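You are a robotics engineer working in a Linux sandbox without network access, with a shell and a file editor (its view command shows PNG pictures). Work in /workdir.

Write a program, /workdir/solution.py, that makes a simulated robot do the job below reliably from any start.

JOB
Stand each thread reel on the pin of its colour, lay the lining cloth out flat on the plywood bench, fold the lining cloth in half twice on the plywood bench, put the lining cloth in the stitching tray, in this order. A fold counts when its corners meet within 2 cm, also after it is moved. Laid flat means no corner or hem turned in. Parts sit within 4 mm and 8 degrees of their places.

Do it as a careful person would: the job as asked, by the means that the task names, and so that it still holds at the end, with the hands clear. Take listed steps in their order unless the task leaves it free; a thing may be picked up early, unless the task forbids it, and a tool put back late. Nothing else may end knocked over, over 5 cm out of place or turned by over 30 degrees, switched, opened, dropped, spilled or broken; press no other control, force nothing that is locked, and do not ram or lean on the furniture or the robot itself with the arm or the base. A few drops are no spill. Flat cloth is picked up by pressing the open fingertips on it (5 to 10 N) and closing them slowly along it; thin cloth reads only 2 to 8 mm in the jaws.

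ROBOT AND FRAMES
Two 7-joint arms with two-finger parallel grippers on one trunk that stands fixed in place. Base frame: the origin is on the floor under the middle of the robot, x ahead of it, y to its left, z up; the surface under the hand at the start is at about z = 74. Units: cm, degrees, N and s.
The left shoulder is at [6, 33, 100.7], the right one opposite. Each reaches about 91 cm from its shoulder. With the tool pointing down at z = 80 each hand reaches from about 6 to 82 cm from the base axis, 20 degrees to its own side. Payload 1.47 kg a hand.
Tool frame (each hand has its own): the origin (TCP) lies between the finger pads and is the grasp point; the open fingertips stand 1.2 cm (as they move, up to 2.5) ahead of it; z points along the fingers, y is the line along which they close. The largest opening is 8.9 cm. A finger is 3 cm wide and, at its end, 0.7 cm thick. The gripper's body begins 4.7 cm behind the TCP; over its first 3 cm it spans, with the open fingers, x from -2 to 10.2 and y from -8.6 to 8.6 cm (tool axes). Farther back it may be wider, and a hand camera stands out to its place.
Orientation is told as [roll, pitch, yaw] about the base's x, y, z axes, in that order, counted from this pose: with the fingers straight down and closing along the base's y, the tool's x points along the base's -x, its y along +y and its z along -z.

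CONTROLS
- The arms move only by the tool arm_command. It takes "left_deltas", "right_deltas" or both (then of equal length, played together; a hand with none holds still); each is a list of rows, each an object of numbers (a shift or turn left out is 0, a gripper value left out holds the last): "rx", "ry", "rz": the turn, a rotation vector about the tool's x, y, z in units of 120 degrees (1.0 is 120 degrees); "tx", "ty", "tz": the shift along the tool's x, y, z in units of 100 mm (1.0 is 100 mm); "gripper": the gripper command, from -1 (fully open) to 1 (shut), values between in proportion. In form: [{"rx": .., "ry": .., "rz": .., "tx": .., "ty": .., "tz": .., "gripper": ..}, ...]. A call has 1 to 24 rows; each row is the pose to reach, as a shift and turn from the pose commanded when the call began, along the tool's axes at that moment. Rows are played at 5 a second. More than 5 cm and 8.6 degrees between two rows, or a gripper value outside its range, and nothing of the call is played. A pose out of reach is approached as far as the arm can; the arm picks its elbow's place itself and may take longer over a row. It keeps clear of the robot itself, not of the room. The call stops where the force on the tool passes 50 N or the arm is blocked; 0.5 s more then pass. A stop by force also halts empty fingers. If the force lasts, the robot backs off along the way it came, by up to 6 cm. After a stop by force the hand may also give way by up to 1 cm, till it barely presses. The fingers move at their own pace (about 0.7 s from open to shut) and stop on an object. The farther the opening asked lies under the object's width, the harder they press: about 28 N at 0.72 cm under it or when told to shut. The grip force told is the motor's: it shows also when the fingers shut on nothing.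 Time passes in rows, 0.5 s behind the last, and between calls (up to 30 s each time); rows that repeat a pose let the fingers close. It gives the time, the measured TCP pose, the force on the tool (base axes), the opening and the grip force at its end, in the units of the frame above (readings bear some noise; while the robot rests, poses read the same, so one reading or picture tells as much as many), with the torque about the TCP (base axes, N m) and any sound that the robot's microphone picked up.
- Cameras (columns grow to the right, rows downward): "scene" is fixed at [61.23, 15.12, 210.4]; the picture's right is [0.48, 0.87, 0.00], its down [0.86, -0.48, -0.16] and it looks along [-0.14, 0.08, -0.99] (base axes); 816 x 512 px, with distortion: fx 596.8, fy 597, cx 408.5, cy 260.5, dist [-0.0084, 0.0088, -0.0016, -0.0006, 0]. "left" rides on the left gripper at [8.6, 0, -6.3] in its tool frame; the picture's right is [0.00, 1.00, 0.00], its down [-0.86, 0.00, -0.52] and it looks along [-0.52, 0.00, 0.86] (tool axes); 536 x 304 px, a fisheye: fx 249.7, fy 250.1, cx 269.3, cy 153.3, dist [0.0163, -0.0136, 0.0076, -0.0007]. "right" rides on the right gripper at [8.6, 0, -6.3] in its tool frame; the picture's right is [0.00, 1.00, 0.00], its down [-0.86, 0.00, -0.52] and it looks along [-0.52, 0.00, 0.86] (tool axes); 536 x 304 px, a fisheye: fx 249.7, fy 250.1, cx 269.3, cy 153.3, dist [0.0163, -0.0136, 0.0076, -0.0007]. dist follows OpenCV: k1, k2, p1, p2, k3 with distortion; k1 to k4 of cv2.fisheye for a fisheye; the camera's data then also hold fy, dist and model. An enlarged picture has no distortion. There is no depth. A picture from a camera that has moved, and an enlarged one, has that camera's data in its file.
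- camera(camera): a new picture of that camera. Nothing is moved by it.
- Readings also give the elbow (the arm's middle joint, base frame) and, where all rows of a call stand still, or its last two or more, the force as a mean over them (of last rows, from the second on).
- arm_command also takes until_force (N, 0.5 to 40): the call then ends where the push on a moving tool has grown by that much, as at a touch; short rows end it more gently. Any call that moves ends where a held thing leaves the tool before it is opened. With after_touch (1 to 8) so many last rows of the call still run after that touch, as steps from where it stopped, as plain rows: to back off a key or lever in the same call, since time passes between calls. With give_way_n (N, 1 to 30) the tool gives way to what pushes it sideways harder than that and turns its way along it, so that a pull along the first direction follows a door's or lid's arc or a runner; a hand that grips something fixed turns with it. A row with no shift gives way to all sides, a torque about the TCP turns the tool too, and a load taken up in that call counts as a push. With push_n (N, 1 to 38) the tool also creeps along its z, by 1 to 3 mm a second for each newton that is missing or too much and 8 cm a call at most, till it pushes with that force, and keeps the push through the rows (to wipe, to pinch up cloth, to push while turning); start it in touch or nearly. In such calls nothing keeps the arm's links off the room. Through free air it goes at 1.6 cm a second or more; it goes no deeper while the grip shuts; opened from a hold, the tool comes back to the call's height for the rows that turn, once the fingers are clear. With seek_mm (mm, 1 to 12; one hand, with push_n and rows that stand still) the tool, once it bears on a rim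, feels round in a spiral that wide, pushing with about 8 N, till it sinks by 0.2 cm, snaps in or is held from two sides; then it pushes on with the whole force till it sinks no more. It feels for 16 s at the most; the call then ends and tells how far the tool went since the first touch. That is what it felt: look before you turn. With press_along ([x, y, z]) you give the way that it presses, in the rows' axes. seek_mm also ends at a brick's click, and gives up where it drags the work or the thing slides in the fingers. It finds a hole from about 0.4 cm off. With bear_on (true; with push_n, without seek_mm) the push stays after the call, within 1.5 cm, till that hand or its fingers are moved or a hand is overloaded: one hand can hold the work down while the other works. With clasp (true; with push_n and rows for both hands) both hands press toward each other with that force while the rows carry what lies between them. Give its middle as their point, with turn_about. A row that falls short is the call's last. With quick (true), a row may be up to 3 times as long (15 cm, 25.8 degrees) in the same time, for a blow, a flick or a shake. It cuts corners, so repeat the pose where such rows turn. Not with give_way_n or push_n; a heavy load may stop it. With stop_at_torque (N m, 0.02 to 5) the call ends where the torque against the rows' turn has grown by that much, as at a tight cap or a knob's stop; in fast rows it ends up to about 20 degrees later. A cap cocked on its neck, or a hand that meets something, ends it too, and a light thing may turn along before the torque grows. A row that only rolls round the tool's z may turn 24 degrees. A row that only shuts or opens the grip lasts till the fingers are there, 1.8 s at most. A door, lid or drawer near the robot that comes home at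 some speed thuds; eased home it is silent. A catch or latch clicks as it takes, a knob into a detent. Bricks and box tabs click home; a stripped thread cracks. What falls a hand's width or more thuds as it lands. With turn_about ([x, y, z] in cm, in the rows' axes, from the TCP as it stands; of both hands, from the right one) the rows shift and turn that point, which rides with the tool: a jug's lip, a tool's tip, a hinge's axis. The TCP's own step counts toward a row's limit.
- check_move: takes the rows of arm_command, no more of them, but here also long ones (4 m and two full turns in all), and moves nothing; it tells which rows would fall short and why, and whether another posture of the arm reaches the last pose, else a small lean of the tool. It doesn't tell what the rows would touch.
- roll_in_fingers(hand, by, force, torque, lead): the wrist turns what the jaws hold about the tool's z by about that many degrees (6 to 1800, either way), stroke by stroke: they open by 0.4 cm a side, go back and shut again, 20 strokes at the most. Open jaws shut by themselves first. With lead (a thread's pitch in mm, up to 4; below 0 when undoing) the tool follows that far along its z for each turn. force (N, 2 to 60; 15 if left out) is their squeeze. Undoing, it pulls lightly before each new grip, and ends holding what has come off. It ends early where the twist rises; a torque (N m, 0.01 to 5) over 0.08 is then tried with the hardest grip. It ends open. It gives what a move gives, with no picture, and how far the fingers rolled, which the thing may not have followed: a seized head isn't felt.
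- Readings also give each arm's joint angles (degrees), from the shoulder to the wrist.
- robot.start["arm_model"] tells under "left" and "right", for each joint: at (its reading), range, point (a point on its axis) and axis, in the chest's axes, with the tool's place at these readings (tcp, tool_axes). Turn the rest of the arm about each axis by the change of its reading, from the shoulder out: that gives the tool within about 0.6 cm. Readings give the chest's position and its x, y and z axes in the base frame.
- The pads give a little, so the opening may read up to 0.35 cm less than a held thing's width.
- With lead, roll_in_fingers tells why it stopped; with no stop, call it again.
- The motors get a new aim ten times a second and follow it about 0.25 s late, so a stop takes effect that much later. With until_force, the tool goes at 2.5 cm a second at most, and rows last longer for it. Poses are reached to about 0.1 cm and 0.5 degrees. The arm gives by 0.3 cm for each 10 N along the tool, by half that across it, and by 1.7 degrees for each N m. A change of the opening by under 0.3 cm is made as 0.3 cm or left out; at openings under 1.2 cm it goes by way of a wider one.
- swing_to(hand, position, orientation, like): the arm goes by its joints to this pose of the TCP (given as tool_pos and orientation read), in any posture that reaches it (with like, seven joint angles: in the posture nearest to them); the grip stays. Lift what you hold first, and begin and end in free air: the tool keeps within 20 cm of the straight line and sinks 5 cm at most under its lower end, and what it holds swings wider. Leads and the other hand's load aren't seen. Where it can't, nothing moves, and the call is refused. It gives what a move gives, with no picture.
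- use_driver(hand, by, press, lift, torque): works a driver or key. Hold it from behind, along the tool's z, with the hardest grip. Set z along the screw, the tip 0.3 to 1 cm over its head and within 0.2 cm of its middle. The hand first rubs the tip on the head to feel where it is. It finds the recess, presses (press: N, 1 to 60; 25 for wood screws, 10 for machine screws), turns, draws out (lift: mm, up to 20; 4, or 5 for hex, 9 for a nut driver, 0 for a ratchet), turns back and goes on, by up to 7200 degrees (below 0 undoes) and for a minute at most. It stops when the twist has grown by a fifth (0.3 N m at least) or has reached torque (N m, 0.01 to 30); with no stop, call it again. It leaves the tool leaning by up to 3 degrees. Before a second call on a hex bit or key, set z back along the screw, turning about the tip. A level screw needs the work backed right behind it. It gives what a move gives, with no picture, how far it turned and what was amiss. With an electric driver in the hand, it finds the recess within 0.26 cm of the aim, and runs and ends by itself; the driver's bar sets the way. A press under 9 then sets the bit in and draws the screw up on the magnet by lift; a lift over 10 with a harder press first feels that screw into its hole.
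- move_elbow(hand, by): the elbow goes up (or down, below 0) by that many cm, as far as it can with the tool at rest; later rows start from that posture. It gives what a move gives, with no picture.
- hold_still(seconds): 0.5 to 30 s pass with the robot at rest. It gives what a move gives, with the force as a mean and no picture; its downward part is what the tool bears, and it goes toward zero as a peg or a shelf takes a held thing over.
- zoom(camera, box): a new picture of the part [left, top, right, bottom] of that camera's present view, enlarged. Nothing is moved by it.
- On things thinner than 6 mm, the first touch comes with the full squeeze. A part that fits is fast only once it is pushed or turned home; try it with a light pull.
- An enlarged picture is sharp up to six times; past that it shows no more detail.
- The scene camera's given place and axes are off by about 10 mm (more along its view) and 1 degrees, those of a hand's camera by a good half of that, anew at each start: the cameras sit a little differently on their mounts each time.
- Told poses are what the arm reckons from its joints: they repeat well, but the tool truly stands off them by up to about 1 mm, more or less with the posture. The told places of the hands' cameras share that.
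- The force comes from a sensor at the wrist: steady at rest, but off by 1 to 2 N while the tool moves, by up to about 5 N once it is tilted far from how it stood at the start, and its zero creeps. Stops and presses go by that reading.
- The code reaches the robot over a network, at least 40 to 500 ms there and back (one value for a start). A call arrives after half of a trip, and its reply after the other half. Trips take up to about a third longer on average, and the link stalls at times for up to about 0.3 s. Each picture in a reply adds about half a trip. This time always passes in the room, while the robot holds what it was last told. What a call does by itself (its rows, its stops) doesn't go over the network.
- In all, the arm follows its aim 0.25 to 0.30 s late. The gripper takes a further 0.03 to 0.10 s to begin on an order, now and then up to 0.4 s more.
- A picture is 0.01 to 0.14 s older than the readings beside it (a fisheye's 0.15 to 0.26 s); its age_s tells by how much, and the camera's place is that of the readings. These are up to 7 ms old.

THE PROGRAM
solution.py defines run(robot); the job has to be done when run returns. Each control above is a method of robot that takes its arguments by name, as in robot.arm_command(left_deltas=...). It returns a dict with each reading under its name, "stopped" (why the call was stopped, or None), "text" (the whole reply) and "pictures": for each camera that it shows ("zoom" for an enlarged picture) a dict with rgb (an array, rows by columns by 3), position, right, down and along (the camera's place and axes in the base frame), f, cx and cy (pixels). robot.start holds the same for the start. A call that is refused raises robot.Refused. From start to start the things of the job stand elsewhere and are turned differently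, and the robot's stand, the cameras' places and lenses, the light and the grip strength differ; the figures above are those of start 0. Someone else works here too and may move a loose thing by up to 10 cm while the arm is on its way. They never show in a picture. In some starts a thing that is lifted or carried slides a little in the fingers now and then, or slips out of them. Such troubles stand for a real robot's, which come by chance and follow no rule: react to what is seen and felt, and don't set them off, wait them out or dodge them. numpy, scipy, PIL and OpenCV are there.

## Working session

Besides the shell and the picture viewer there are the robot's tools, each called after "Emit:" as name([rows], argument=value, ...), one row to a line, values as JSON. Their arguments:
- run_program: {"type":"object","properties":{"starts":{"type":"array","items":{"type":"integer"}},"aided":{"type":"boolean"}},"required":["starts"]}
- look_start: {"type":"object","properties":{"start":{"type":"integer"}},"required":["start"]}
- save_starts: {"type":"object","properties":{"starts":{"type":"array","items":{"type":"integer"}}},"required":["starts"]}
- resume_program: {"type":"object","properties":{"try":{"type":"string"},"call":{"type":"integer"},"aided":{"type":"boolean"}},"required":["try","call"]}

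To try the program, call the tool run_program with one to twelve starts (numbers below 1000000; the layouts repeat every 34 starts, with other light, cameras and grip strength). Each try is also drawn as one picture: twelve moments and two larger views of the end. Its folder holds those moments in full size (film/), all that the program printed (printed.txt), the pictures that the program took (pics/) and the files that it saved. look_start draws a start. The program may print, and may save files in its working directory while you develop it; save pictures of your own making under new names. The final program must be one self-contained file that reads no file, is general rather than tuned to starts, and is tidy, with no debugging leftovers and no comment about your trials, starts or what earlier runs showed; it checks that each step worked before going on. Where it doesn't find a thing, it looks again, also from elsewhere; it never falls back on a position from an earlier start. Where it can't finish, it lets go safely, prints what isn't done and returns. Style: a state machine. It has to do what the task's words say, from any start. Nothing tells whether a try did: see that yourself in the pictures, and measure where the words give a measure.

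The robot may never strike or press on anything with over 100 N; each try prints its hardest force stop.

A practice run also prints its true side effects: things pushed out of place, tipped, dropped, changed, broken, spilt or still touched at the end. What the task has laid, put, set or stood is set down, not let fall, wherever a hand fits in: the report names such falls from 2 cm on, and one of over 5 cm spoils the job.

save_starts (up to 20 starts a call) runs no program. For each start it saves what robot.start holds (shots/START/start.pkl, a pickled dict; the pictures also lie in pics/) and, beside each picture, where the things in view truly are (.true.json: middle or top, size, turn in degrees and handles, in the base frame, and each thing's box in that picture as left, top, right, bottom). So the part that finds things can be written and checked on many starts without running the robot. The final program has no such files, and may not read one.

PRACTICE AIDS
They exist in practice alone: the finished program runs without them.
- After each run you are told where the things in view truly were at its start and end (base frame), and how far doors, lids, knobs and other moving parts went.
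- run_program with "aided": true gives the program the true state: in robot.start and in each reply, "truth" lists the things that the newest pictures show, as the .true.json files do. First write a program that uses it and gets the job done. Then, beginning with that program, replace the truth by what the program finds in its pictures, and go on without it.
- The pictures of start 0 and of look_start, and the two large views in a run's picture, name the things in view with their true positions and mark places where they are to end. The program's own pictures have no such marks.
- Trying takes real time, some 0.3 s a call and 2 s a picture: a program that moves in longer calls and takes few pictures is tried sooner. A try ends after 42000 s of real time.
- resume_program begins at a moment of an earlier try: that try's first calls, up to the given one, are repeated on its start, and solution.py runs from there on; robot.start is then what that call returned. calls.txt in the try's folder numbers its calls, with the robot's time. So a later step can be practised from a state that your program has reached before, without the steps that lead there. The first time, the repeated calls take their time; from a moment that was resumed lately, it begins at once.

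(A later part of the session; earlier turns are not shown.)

```bash
cd /workdir && sed -n 284,297p src/h_cloth.py; echo ......; sed -n 518,750p src/h_cloth.py
```

```text
    def release(self, opening, down, opened, *onward):
        """Opens the fingers slowly on their way from one pose to the next, and takes them onward."""
        self.holding = {}
        self.body.check(self.body.play({hand: [(down[hand].blend(pose, t), opening * t) for t in (*np.linspace(0.3, 1.0, 5), 1.0, 1.0)]
                                        for hand, pose in opened.items()}))
        self.body.move(*onward[:-1], {**onward[-1], "speed": 16.0}, speed=6.0)

    def slide(self, routes):
        self.approach(routes)
        aims, heights = self.press({route.hand: route.note for route in routes}, {route.hand: route.note[0].opening for route in routes})
        count = 2 + max(steps_needed(*route.keys[1:3], 1.2, 7.0) for route in routes)
        tracks = {route.hand: [(pose.raised(heights[route.hand] - BENCH_Z), None) for pose in between([route.keys[k] for k in (1, 1, 2, 2)], (1, count, 2))]
                  for route in routes}
......

    def places_for_fold(self, half, landing, yaws, cost):
        """The best frames for the folded cloth. A frame's x runs along the fold and its y toward the
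        hems, behind which there has to be room for their landing; the way to the front edge has to be free."""
        place = self.place
        frames = [Frame(place.corner + [ahead, aside], yaw) for ahead in np.arange(11.3, 36.0, 1.0)
                  for aside in np.arange(45.0, 100.0, 2.0) for yaw in yaws]
        shape = filling(-half - [0.0, 3.0], half + [0.0, landing])
        points = np.array([frame.place(shape) for frame in frames])
        lane = [np.minimum(points[:, ::4], place.corner + [ahead, BENCH_WIDTH]) for ahead in (4.0, 10.0, 16.0)]
        free = place.bare(np.hstack([points, *lane])).min(1)
        frames = list(itertools.compress(frames, free > -2.0))
        costs = 8 * np.maximum(2.5 - free[free > -2.0], 0) + [cost(frame) for frame in frames]
        return [frames[k] for k in distinct(frames, costs, 12)]

    def hang_routes(self, pinches, frame, half, draped):
        """Routes for both hands to take two pinches, hang the cloth up by them and lay it down in a frame."""
        middle, back, plans = np.mean([pinch.spot for pinch in pinches], 0), frame.axes[1], []
        bite = pinches[0].opening / 2
        hang, goal = 2 * half[1] - bite + 0.5, frame.centre - (half[1] - bite) * back
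        for pair in (pinches, pinches[::-1]):
            lie = bearing(pair[0].spot - pair[1].spot)
            swing = wrap(frame.yaw % 180 - lie) if draped else wrap(2 * (frame.yaw - lie)) / 2
            if abs(swing) > 130.0:
                continue
            options = {}
            for hand, pinch in zip(HANDS, pair):
                end = Frame(goal, swing).place(pinch.spot - middle)
                runs = drape(hang, (self.place.corner[0] - end[0]) / back[0]) if draped else trail(hang, *P["drags"])
                runs += [(P["drags"][1] + 3.0, 3.4), (0.0, 0.5)]
                midway = Frame((middle + goal + 12.0 * back) / 2, swing / 2).place(pinch.spot - middle)

                def onward(hand, pinch, turn, end=end, runs=runs, midway=midway, swing=swing):
                    up = [self.body.arm[hand].reaching(at(point, BENCH_Z + hang + 2.0), tool.heading, tool.lean)
                          for point, tool in ((pinch.spot, turn), (midway, turn.turned(swing / 2, turn.pos)))[:1 + (abs(swing) > 45.0)]]
                    for lean in (20.0, 10.0):
                        yield 20.0 - lean, up + self.trailing(hand, end, back, turn.turned(swing, turn.pos), runs, lean, 3.5)

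                options[hand] = self.pinch_options(hand, [pinch], pinch.spot - middle, onward)
            plans.append(self.cloth_routes(options))
        return cheapest(plans)

    def fold_once(self):
        """Hung up by the ends of its middle line, the cloth falls into halves. This fold runs across
        the bench; if possible the hems are drawn up over its front edge."""
        ends, half = self.middle_line(way(90.0))
        line = unit(ends[1] - ends[0])
        pinches = [Pinch(end + side * CORNER_INSET * line + P["stagger"] / 2 * across(line), across(line), 5.0) for end, side in zip(ends, (1, -1))]

        def cost(frame):
            return length((frame.centre - [self.place.corner[0] + 11.0, 0.0]) * [1.0, 0.5]) + abs(wrap(2 * frame.yaw - 180.0)) / 4

        routes = next(filter(None, (self.hang_routes(pinches, frame, half, draped)
                                    for draped, landing, yaws in ((True, -0.5, range(74, 107, 8)), (False, 9.0, (-90, 90)))
                                    for frame in self.places_for_fold(half, landing, yaws, cost))), None)
        self.tries["pinches"] += 1
        if not routes or self.tries["pinches"] > 3:
            return self.lift_cloth
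        if not self.take(routes) or max(map(self.body.opening, HANDS)) > 0.8:
            self.spread({route.hand: route.note for route in routes})
            return self.look_at_cloth
        self.folds, self.tries["pinches"] = 1, 0
        self.trailed = self.trail_down(legs(routes, 2, -3), 10.0)
        self.release(3.5, *legs(routes, -4))
        return self.look_at_cloth

    def over_routes(self, corners, k):
        """Routes for a hand to sweep up both layers at the middle of a strip's end and lay them on its other end."""
        (end, inward), (other_end, back) = side_of(corners, k), side_of(corners, k - 2)
        pinch = Pinch(end + P["odepth"] * inward, inward, P["odepth"] + 1.5, P["oforce"], True, P["ostep"], 16.0)
        goal = other_end + (P["odepth"] - P["oshort"]) * back
        ahead = unit(goal - pinch.spot)

        def onward(hand, pinch, turn):
            up = [turn.touching(at(pinch.spot + run * ahead, BENCH_Z + z)) for run, z in ((0.5, 2.5), (8.0, 10.0))]
            turn = turn.turned(wrap(bearing(-back) - bearing(inward)), turn.pos)
            for cost, last in endings(turn, at(goal, BENCH_Z + 0.7), ahead, ((30, 6), (15, 6), (30, 3), (15, 3), (0, 3), (0, 0))):
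                yield cost, [*up, turn.touching(at(goal - 12.0 * ahead, BENCH_Z + 10.0)), *last, last[-1].at_height(TRAVEL_Z)]

        return self.either_hand(pinch, onward, 3.0)

    def fold_again(self):
        """One end of the strip is laid on the other. If only the top layer comes up, the other end is tried."""
        corners, sides = self.cloth.corners, self.cloth.sides
        short = int(np.argmin(sides[:2] + sides[2:]))
        plans = sorted(filter(None, (self.over_routes(corners, k) for k in (short, short + 2))), key=total_price)
        if not plans or self.tries["pinches"] > 3:
            return self.lift_cloth
        route, = routes = plans[self.tries["pinches"] % len(plans)]
        self.tries["pinches"] += 1
        if not self.take(routes) or self.body.opening(route.hand) < TWO_LAYERS:
            self.spread({route.hand: route.note})
            return self.look_at_cloth
        self.folds, self.tries["pinches"], self.toward_fold = 2, 0, -route.note[0].sweep
        self.touch_up = self.pat_ends
        up, *over, down = legs(routes, 2, -4)
        self.body.move({**up, "speed": 6.0}, *over, speed=12.0)
        self.body.move(down, until_force=TOUCH)
        self.release(3.0, *legs(routes, -5))
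        return self.look_at_cloth

    def push_routes(self, shift):
        """Routes for a hand to push the folded cloth by one end of its first fold, in line with its
        middle, with the fingers apart if there is room."""
        corners, gap = self.cloth.corners, 0.5 + self.cloth.unevenness
        k = int(np.argmin(side_middles(corners) @ self.toward_fold * np.sign(shift @ self.toward_fold)))
        side, inward = side_of(corners, k)
        slant, half = shift / (shift @ inward), self.cloth.sides[k] / 2
        in_line = (side - corners.mean(0)) @ inward * slant @ across(inward)
        for opening, sweep, front in ((8.0, across(inward), 1.5), (0.0, inward, FINGER_THICKNESS)):
            room = half - 2.0 - 0.4 * opening
            spot = side + np.clip(in_line, -room, room) * across(inward) - gap * slant - front * inward
            routes = self.either_hand(Pinch(spot, sweep, opening, 4.0, most_tilt=16.0), sliding(shift + gap * slant))
            if routes:
                break
        return routes

    # Putting it away.

    def scoop_for(self, corners):
        """The scoop for the folded cloth's near side, at the loose corners, which it keeps together."""
        middle, inward, span = near_side(corners)
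        aside = -(self.cloth.area / span / 2 - SCOOP_INSET) * np.sign(across(inward) @ self.toward_fold) * across(inward)
        spot, opening = middle + aside + SCOOP_DEPTH * inward, (SCOOP_DEPTH + 0.3) * math.cos(math.radians(SCOOP_CANT))
        brink = (spot[0] + 1.5 * abs(inward[1]) - self.place.corner[0]) / inward[0]
        return Scoop(spot, inward, opening, 6.0, most_tilt=28.0, brink=brink, aside=aside, span=span)

    def push_plans(self):
        """The first and the whole shift of ways to push the folded cloth till a little of it overhangs
        the bench's front edge, the easiest first. It arches up unless it is pushed nearly along its first
        fold, so it goes aslant, best by its loose ends, or zigzag."""
        cloth, place = self.cloth, self.place
        scoop = self.scoop_for(cloth.corners)
        inward, aside, short = scoop.sweep, -unit(scoop.aside), scoop.brink + OVERHANG - SCOOP_DEPTH
        plans = {0: (0.0, np.zeros(2), np.zeros(2))} if -1.5 < short < 0.4 else {}
        for there, back in list(itertools.product(range(0, 31, 2), range(0, 29, 2)))[1:]:
            ahead = short + (there - back) * aside[0] / inward[0]
            slant = ahead / (there + back)
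            first, whole = (there or -back) * aside - (there or back) * slant * inward, (there - back) * aside - ahead * inward
            cost = 150 * max(abs(slant) - P["slant"], 0.0) + 0.2 * (there + back) + 15 * (back > 0)
            if abs(slant) < 0.6 and cost < plans.get(there - back, [np.inf])[0]:
                lane = cloth.rim[::8, None] + [first / 2, first, (first + whole) / 2, whole]
                if place.bare(np.maximum(lane, place.corner + [1.0, 0.0])).min() > min(place.bare(cloth.rim).min(), 0.0) - 0.5:
                    plans[there - back] = cost, first, whole
        return [plan[1:] for plan in sorted(plans.values(), key=lambda plan: plan[0])]

    def push_to_edge(self):
        """Pushes the folded cloth toward a place at the edge from which a hand can take it to the tray."""
        self.tries["pushes"] += 1
        known = {}
        for carries, (first, whole) in itertools.product(CARRIES, self.push_plans()) if self.tries["pushes"] < 9 else ():
            pushes = first.any() and self.push_routes(first + (0.3 if first @ self.toward_fold > 0 else 1.0) * unit(first))
            self.routes = (pushes or not first.any()) and self.routes_to_tray(self.scoop_for(self.cloth.corners + whole), carries, known)
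            if self.routes and not pushes:
                return self.put_in_tray
            if self.routes:
                self.slide(pushes)
                return self.look_at_cloth
        return self.lift_cloth

    def tray_route(self, lift, flip, tilt, lean):
        """The route on which a hand that has lifted the folded cloth draws it in over the tray's rim."""
        tray, arm, (scoop, turn), options = self.place.tray, self.body.arm[lift.hand], lift.note, []
        hang = scoop.hang
        for quarter, shift in itertools.product(range(4), (0.0, 1.0, -1.0)):
            back = way(tray.yaw + 90 * quarter)
            room = TRAY_BAY_HALF[1 - quarter % 2] - length(scoop.aside) - SCOOP_INSET - 1.5
            side = tray.place(TRAY_BAY) + (TRAY_BAY_HALF[quarter % 2] - 2.2 - scoop.span + SCOOP_DEPTH) * back + shift * room * across(back)
            swing = bearing(back) - bearing(scoop.sweep) + flip
            end, outward = Frame(side, swing).place(scoop.aside), way(arm.outward(side))
            last = turn.turned(swing, turn.pos).leaning(lean * outward)
            down = scoop.hanging(arm, last, end, swing, flip, tilt, ((hang + 7.0, hang + 7.0, 1.0), (hang + 7.0, hang + 2.0, 1.0),
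                                                                     (hang - 1.0, hang - 2.0, 1.0), (hang / 2 - 1.0, hang / 2 + 0.5, 0.8)))
            options += [(cost / 2 + 10 * abs(shift), [*down, *poses, poses[-1].shifted(-16.0 * outward).at_height(TRAVEL_Z)])
                        for cost, poses in endings(last, at(end, TRAY_FLOOR_Z + 1.0), -back, ((15, 3), (0, 3), (0, 0)))]
        return next(iter(self.cloth_routes({lift.hand: options}, 3.0)), None)

    def routes_to_tray(self, scoop, carries, known):
        """Routes for a hand to scoop the folded cloth up and to lay it in the tray; known keeps the latter."""
        def onward(hand, _, turn):
            shut = scoop.pose(turn, 0.0, BENCH_Z + 0.5, 0.0)
            for tilt in (30.0, 0.0):
                stops = (0.0, 2.0, 0.0), (1.0, 5.0, 0.3), (9.0, scoop.hang - 7.0, 1.0), (12.0, scoop.hang + 7.0, 1.0)
                yield 15.0 - tilt / 2, [shut, *scoop.hanging(self.body.arm[hand], turn, shut.tips[:2], 0.0, 0.0, tilt, stops)]

        lifts = [route for hand in HANDS for route in self.body.routes(hand, self.pinch_options(hand, [scoop], way(0.0), onward), scoop.opening,
                                                                       self.place.blocks(), self.place.parking(OTHER[hand]).postures)]
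        for carry, lift in itertools.product(carries, sorted((lift for lift in lifts if lift.room > 0), key=lambda lift: lift.price)):
            turn = lift.note[1]
            key = carry, lift.hand, round(wrap(turn.heading - bearing(scoop.sweep))), round(way(turn.heading) @ turn.lean)
            if key not in known:
                known[key] = self.tray_route(lift, *carry)
            if known[key]:
                return lift, known[key]
        return None

    def put_in_tray(self):
        """The opening tells whether the fingers have all four layers; if not, they leave them where they were."""
        body, (lift, lay) = self.body, self.routes
        hand, (scoop, turn) = lift.hand, lift.note
        if self.take([lift]):
            for leg in legs([lift], 3, 5):
                if FOUR_LAYERS[0] < body.opening(hand) < FOUR_LAYERS[1]:
                    body.move(leg, speed=8.0)
            if FOUR_LAYERS[0] < body.opening(hand) < FOUR_LAYERS[1]:
                body.move(*legs([lift], 5), speed=12.0)
                body.travel(lay, self.place.overall(BENCH_Z + scoop.hang))
                self.trail_down(legs([lay], 1, -4), 9.0)
                self.trailed, self.touch_up = unit((lay.keys[-6].tips - lay.keys[-5].tips)[:2]), self.pat_in_tray
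                self.release(3.0, *legs([lay], -5))
                return self.look_at_cloth
            body.move(*legs([lift], 2, 3), speed=6.0)
        opened = scoop.pose(turn, 5.0, BENCH_Z + 0.6, 0.0)
        self.release(5.0, {hand: body.pose(hand)}, {hand: opened}, {hand: opened.at_height(TRAVEL_Z)})
        return self.look_at_cloth

    def recover_cloth(self):
        """After a setback: a hanging cloth is laid down, a low one let go; then hands up and another look."""
        body = self.body
        self.note_holds()
        self.tries["hanging"] += 1
        if any(body.pose(hand).pos[2] > TRAVEL_Z for hand in self.holding) and self.tries["hanging"] % 3:
            return self.lay_cloth
        if self.holding:
            body.attempt({hand: body.pose(hand).at_height(BENCH_Z + 4.0) for hand in self.holding}, until_force=8)
        body.move({"open": dict.fromkeys(HANDS, PINCH_OPENING), "wait": 0.6})
        self.holding = {}
        for hand in HANDS:
            body.withdraw(hand, TRAVEL_Z, self.place.blocks())
        return self.look_at_cloth
```

```bash
cd /workdir && cat src/a_head.py src/b_arm.py src/z_main.py
```

```text
import itertools
import math
from collections import Counter
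from contextlib import suppress
from dataclasses import dataclass, replace
from functools import cached_property

import cv2
import numpy as np
from scipy import ndimage
from scipy.optimize import least_squares
from scipy.spatial.transform import Rotation

HANDS = ("left", "right")
SIDE = {"left": 1.0, "right": -1.0}
OTHER = {"left": "right", "right": "left"}
UP = np.array([0.0, 0.0, 1.0])
MAX_OPENING = 8.9

# Sizes of the things of the job, in cm.
BENCH_Z, BENCH_DEPTH, BENCH_WIDTH = 74.0, 79.0, 116.5
BOARD_HALF, BOARD_THICKNESS = (15.0, 4.0), 0.9
REEL_RADIUS, REEL_HEIGHT, BORE_RADIUS = 1.5, 5.6, 0.46
TRAY_HALF, TRAY_RIM_Z, TRAY_FLOOR_Z = (14.0, 19.0), 77.5, 74.5
TRAY_BAY, TRAY_BAY_HALF = (0.0, -3.5), (13.0, 14.5)
BAY_TO_OUTSIDE = (14.0, 22.5, 14.0, 15.5)  # the second is over the pins
PIN_ROW, PIN_SPACING, PIN_TOP_Z = 14.7, 5.4, 79.5
DISC_RADIUS, DISC_Z = 2.2, 76.0
SEATED_TOP_Z = DISC_Z + REEL_HEIGHT
CLOTH_SIDES, CLOTH_THICKNESS = (37.1, 43.0), 0.2
COLOURS = ("pink", "black", "white", "blue", "yellow")


def unit(v):
    v = np.asarray(v, float)
    return v / np.maximum(np.linalg.norm(v, axis=-1, keepdims=True), 1e-9)


def length(v):
    return np.linalg.norm(np.asarray(v, float), axis=-1)


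def wrap(angle):
    return (angle + 180.0) % 360.0 - 180.0


def bearing(v):
    return math.degrees(math.atan2(v[1], v[0]))


def way(angle):
    return np.array([math.cos(math.radians(angle)), math.sin(math.radians(angle))])


def across(v):
    return np.array([-v[1], v[0]])


def at(xy, z):
    """Points of the plan, put at a height."""
    xy = np.asarray(xy, float)[..., :2]
    return np.concatenate([xy, np.broadcast_to(np.asarray(z, float)[..., None], xy.shape[:-1] + (1,))], -1)


def turning(vector):
    """The matrix of a rotation vector in degrees."""
    return cv2.Rodrigues(np.radians(np.asarray(vector, float)))[0]


def spokes(count):
    angles = np.arange(count) * 2 * np.pi / count
    return np.column_stack([np.cos(angles), np.sin(angles)])


# ---------------------------------------------------------------- arm model

# The stretched right arm, seen from its shoulder; the left one is its mirror image.
JOINT_POINTS = np.array([[0, 0, 0], [0, 0, 0], [0, 0, 29.3], [5.25, 0, 29.3],
                         [-2.5, 0, 63.55], [-2.5, 0, 63.55], [-10.1, 0, 73.25]])
TCP_POINT = np.array([-10.1, 0, 88.25])
JOINT_LOW = np.array([-168, -62, -80, 22, -168, -88, -168])
JOINT_HIGH = np.array([168, 112, 80, 172, 168, 170, 168])
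# Balls that cover the links: link, middle, radius.
ARM_BALLS = np.array([
    [0, 0, 0, -14, 6.5], [0, 0, 0, -6, 6.5], [1, 0, 6, 0, 7], [1, 0, 5, 9, 6], [1, 0, 0, 17, 6], [2, 2, 1, 24, 6], [2, 5.25, 2, 29.3, 6],
    [3, 5.25, -7, 29.3, 6], [3, 1, -7, 34, 5.5], [3, -2.5, -4, 38, 5.5], [3, -2.5, 0, 42, 5.5],
    [4, -2.5, 0, 48, 5], [4, -2.5, -3.5, 54, 4], [4, -2.5, -6, 59, 4], [4, -2.5, -5, 63.55, 5],
    [5, -2.5, 0, 63.55, 5], [5, -2.5, 5, 63.55, 5], [5, -10.1, 4, 63.55, 5], [5, -10.1, 0, 64.5, 5],
    [5, -10.1, 0, 70, 5]])
UPPER_ARM = 10  # so many of them reach to just past the elbow
# Balls that cover the gripper and its camera, in the tool's frame.
HAND_BALLS = np.array([
    [0, 0, -13, 4.2], [0, 2.6, -9.5, 3], [0, -2.6, -9.5, 3], [0, 0, -6.7, 2.2],
    [5.5, 0, -12, 1.8], [8.8, 0, -10, 1.8], [9.0, 1.0, -7.0, 2.2], [9.0, -1.0, -7.0, 2.2], [-4, 0, -13, 3.2]])
# The same for a finger: x, out from its pad, back from its tip, radius.
FINGER_BALLS = np.array([
    [1.05, 0.35, 0.5, 0.55], [-1.05, 0.35, 0.5, 0.55], [0, 0.35, 0.5, 0.55],
    [0.9, 0.6, 1.9, 0.75], [-0.9, 0.6, 1.9, 0.75], [0.7, 0.9, 3.4, 1.0], [-0.7, 0.9, 3.4, 1.0],
    [0, 1.3, 4.9, 1.5], [0.9, 2.6, 6.2, 1.6], [-0.9, 2.6, 6.2, 1.6]])


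@dataclass(frozen=True)
class Pose:
    """A tool pose. heading: the bearing of the camera's side with the fingers down.
    lean: the way in which the fingers are then tipped, as long as the angle in degrees."""
    pos: np.ndarray
    heading: float
    lean: tuple = (0.0, 0.0)

    @cached_property
    def axes(self):
        c, s = way(self.heading)
        upright = np.array([[c, s, 0.0], [s, -c, 0.0], [0.0, 0.0, -1.0]])
        return turning([self.lean[1], -self.lean[0], 0.0]) @ upright

    @staticmethod
    def tilted(pos, heading, tilt=0.0):
        return Pose(np.asarray(pos, float), heading, tuple(tilt * way(heading)))

    @staticmethod
    def from_axes(pos, axes):
        lean = unit(axes[:2, 2]) * math.degrees(math.acos(np.clip(-axes[2, 2], -1, 1)))
        return Pose(np.asarray(pos, float), bearing(axes[:, 0] @ turning([lean[1], -lean[0], 0.0])), tuple(lean))

    def to(self, pos):
        return replace(self, pos=np.asarray(pos, float))

    def shifted(self, by):
        by = np.asarray(by, float)
        return self.to(self.pos + (by if len(by) == 3 else at(by, 0.0)))

    def raised(self, by):
        return self.shifted(by * UP)

    def at_height(self, z):
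        return self.to(at(self.pos, z))

    def touching(self, point, opening=0.0):
        """The same turn, with the fingertips over a point and their lowest corner at its height."""
        x, y, z = self.axes.T
        return self.to(point + (1.5 * abs(x[2]) + (opening / 2 + 0.7) * abs(y[2])) * UP - tip_ahead(opening) * z)

    def turned(self, angle, about):
        """Turned about an upright line through a point."""
        turn = turning(angle * UP)
        return Pose(about + turn @ (self.pos - about), self.heading + angle, tuple(turn[:2, :2] @ self.lean))

    def leaning(self, by):
        return replace(self, lean=tuple(np.add(self.lean, by)))

    @property
    def tips(self):
        return self.pos + tip_ahead(0.0) * self.axes[:, 2]

    def is_near(self, other):
        return length(self.pos - other.pos) < 1.0 and np.abs(self.axes - other.axes).max() < 0.2

    def blend(self, other, t):
        lean = np.array(self.lean) * (1 - t) + np.array(other.lean) * t
        return Pose(self.pos * (1 - t) + other.pos * t,
                    self.heading * (1 - t) + other.heading * t, tuple(lean))


def tip_ahead(opening):
    """How far the fingertips stand ahead of the TCP; they swing on links of 5.5 cm."""
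    return np.sqrt(5.5 ** 2 - (np.asarray(opening) / 2 - 0.9) ** 2) - 3.0


class Arm:
    """Kinematics of one arm, for many postures (rows of joint angles) at once."""

    def __init__(self, hand, chest):
        self.side = SIDE[hand]
        self.shoulder = np.asarray(chest) + [6.0, 33.0 * self.side, 0.0]

    def outward(self, pos):
        return bearing(np.asarray(pos)[:2] - self.shoulder[:2])

    def unwound(self, pose, roll=0.0):
        """The same pose, with its heading within half a turn of where a roll of the wrist points."""
        near = self.outward(pose.pos) + self.side * roll
        return replace(pose, heading=near + wrap(pose.heading - near))

    def links(self, joints):
        """Each link's turn and the place of its joint."""
        count = len(joints)
        turn = np.broadcast_to(np.eye(3), (count, 3, 3))
        place = np.broadcast_to(self.shoulder, (count, 3))
        turns, places = [], []
        for k in range(7):
            place = place + turn @ (JOINT_POINTS[k] - JOINT_POINTS[max(k - 1, 0)])
            angle = np.radians(joints[:, k]) * (1.0 if k % 2 else -self.side)
            a, b, fixed = (2, 0, 1) if k % 2 else (0, 1, 2)
            step = np.zeros((count, 3, 3))
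            step[:, fixed, fixed] = 1.0
            step[:, a, a] = step[:, b, b] = np.cos(angle)
            step[:, b, a] = np.sin(angle)
            step[:, a, b] = -step[:, b, a]
            turn = turn @ step
            turns.append(turn)
            places.append(place)
        return np.stack(turns, 1), np.stack(places, 1)

    @staticmethod
    def tool(turns, places):
        return places[:, 6] + turns[:, 6] @ (TCP_POINT - JOINT_POINTS[6]), turns[:, 6] * [-1.0, -1.0, 1.0]

    def step_toward(self, joints, pos, axes, swivel=None):
        """One least-motion step toward tool poses. With swivel (degrees, outward positive)
        the elbow is steered too. Returns the new joints and the miss before the step, in cm."""
        turns, places = self.links(joints)
        tcp, tool_axes = self.tool(turns, places)
        spin = np.where((np.arange(7) % 2 == 1)[:, None], turns[..., 1], -self.side * turns[..., 2])
        jacobian = np.concatenate([np.cross(spin, tcp[:, None] - places) / 50.0, spin], 2)
        twist = 0.5 * np.cross(tool_axes, axes, axis=1).sum(2)
        error = np.concatenate([(pos - tcp) / 50.0, twist], 1)
        miss = 50.0 * length(error)
        if swivel is not None:
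            tips = np.cross(spin, spin[:, 3:4])[..., 2:] * (np.arange(7) < 3)[:, None]
            wanted = -self.side * np.sin(np.radians(swivel))
            jacobian = np.concatenate([jacobian, 0.3 * tips], 2)
            error = np.column_stack([error, 0.3 * (wanted - spin[:, 3, 2])])
        damping = 1e-4 + 0.05 * np.square(error).sum(1)
        normal = jacobian.transpose(0, 2, 1) @ jacobian + damping[:, None, None] * np.eye(error.shape[1])
        return joints + np.degrees(jacobian @ np.linalg.solve(normal, error[..., None]))[..., 0], miss

    def wrist(self, pos, axes):
        """For tool poses: the way out from the shoulder, the tool's tilt that way, and how far out
        and up the wrist is."""
        back = pos - 24.7 * axes[..., 2] - self.shoulder
        out = unit(back[:, :2])
        tilt = np.arctan2((axes[:, :2, 2] * out).sum(1), -axes[:, 2, 2])
        return out, tilt, length(back[:, :2]) - 7.6 * np.cos(tilt), back[:, 2] - 7.6 * np.sin(tilt)

    def reaching(self, point, heading, lean=(0.0, 0.0)):
        """The pose with the shut fingertips at a point; it leans outward or inward as far as the reach demands."""
        for more in sorted(range(-60, 91, 6), key=abs):
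            pose = Pose(point, heading, lean).leaning(more * way(self.outward(point))).touching(point)
            radius, height = self.wrist(pose.pos[None], pose.axes[None])[2:]
            if radius[0] > 23.0 and np.hypot(radius, height)[0] < 62.0:
                break
        return pose

    def solve(self, poses, swivel=0.0):
        """Elbow-up postures for poses, and which of them are reached within the joints' ranges."""
        pos = np.array([p.pos for p in poses])
        axes = np.array([p.axes for p in poses])
        out, tilt, radius, height = self.wrist(pos, axes)
        span = np.clip(np.hypot(radius, height), 12.0, 63.5)
        upper, fore = 29.77, 35.12
        shoulder = np.degrees(np.arctan2(radius, height)
                              - np.arccos((upper ** 2 + span ** 2 - fore ** 2) / (2 * upper * span))) - 10.2
        elbow = 202.9 - np.degrees(np.arccos((upper ** 2 + fore ** 2 - span ** 2) / (2 * upper * fore)))
        facing = np.degrees(np.arctan2(out[:, 1], out[:, 0]))
        roll = wrap(np.array([p.heading for p in poses]) - facing)
        zero = np.zeros(len(poses))
        joints = np.column_stack([-self.side * facing, shoulder, zero, elbow, zero,
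                                  180 - np.degrees(tilt) - shoulder - elbow, self.side * roll])
        for _ in range(14):
            joints, miss = self.step_toward(joints, pos, axes, swivel)
        return joints, (miss < 0.1) & self.in_range(joints)

    def follow(self, joints, paths):
        """The postures by which the arm follows paths (equally long lists of poses) from first
        postures, and which of the paths it can keep to."""
        postures, kept = [joints], np.ones(len(joints), bool)
        for poses in zip(*paths):
            pos, axes = np.array([p.pos for p in poses]), np.array([p.axes for p in poses])
            for _ in range(5):
                joints, miss = self.step_toward(joints, pos, axes)
            postures.append(joints)
            kept &= (miss < 0.2) & self.in_range(joints)
        return np.stack(postures, 1), kept

    @staticmethod
    def in_range(joints):
        """Within the joints' ranges, and away from where shoulder or wrist lose a freedom."""
        sines, cosines = np.sin(np.radians(joints)) ** 2, np.cos(np.radians(joints)) ** 2
        return (((joints > JOINT_LOW) & (joints < JOINT_HIGH)).all(-1)
                & (sines[..., 1] + cosines[..., 2] > 0.25) & (sines[..., 5] + cosines[..., 4] > 0.15))

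    def balls(self, joints, opening):
        """Middles and radii of the balls that cover arm, hand and fingers, in that order."""
        turns, places = self.links(joints)
        link = ARM_BALLS[:, 0].astype(int)
        offsets = ARM_BALLS[:, 1:4] * [1.0, -self.side, 1.0] - JOINT_POINTS[link]
        middles = places[:, link] + (turns[:, link] @ offsets[..., None])[..., 0]
        hand, radii = hand_balls(*self.tool(turns, places), opening)
        return np.concatenate([middles, hand], 1), np.concatenate([ARM_BALLS[:, 4], radii])


def hand_balls(pos, axes, opening):
    x, out, back, radius = FINGER_BALLS.T
    fingers = [np.column_stack([x, s * (opening / 2 + out), tip_ahead(opening) - back, radius]) for s in (1, -1)]
    balls = np.vstack([HAND_BALLS, *fingers])
    return pos[:, None] + balls[:, :3] @ axes.transpose(0, 2, 1), balls[:, 3]


# ---------------------------------------------------------------- the state machine

MOST_STATES, MOST_SETBACKS, MOST_SECONDS = 400, 40, 3000.0
CLOTH_STEPS = ("laid out flat", "folded once", "folded twice", "in the stitching tray")


class Job(ReelStates, ClothStates):
    """Each state does one step, checks it and returns the next state. A setback leads to the
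    fallback state of the present part of the job."""

    def __init__(self, robot):
        self.body = Body(robot)
        self.place = Workplace(self.body)
        self.fallback = self.survey
        self.tries = Counter()
        self.colour = self.hand = self.tilt = self.spot = self.lying = None
        self.last_seen = at(self.place.corner + [25.0, 95.0], BENCH_Z)
        self.gripping, self.barred = False, []
        self.cloth = self.touch_up = self.toward_fold = self.routes = None
        self.holding = {}
        self.folds = self.cloth_steps = self.lifted_area = 0
        self.trailed = way(0.0)

    def run(self):
        state = self.survey
        for _ in range(MOST_STATES):
            if not state or self.tries["setbacks"] > MOST_SETBACKS or self.body.readings["time_s"] > MOST_SECONDS:
                break
            try:
                state = self.enter(state)
            except (Setback, self.body.robot.Refused):
                self.tries["setbacks"] += 1
                state = self.fallback
        if state:
            self.give_up()
        for colour in set(COLOURS) - self.place.seated:
            print(f"Not done: the {colour} reel is not on its pin.")
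        for step in CLOTH_STEPS[self.cloth_steps:]:
            print(f"Not done: the lining cloth is not {step}.")

    def enter(self, state):
        return state()

    def give_up(self):
        """Sets down what a hand holds and takes both hands up."""
        body = self.body
        holders = [self.hand] if self.gripping else list(self.holding)
        with suppress(Setback, body.robot.Refused):
            if holders:
                body.attempt({hand: body.pose(hand).at_height(BENCH_Z + 3.5) for hand in holders}, until_force=3)
            body.attempt({"open": dict.fromkeys(HANDS, PINCH_OPENING), "wait": 0.8})
            for hand in HANDS:
                body.withdraw(hand, TRAVEL_Z, self.place.furniture())


def run(robot):
    Job(robot).run()
```

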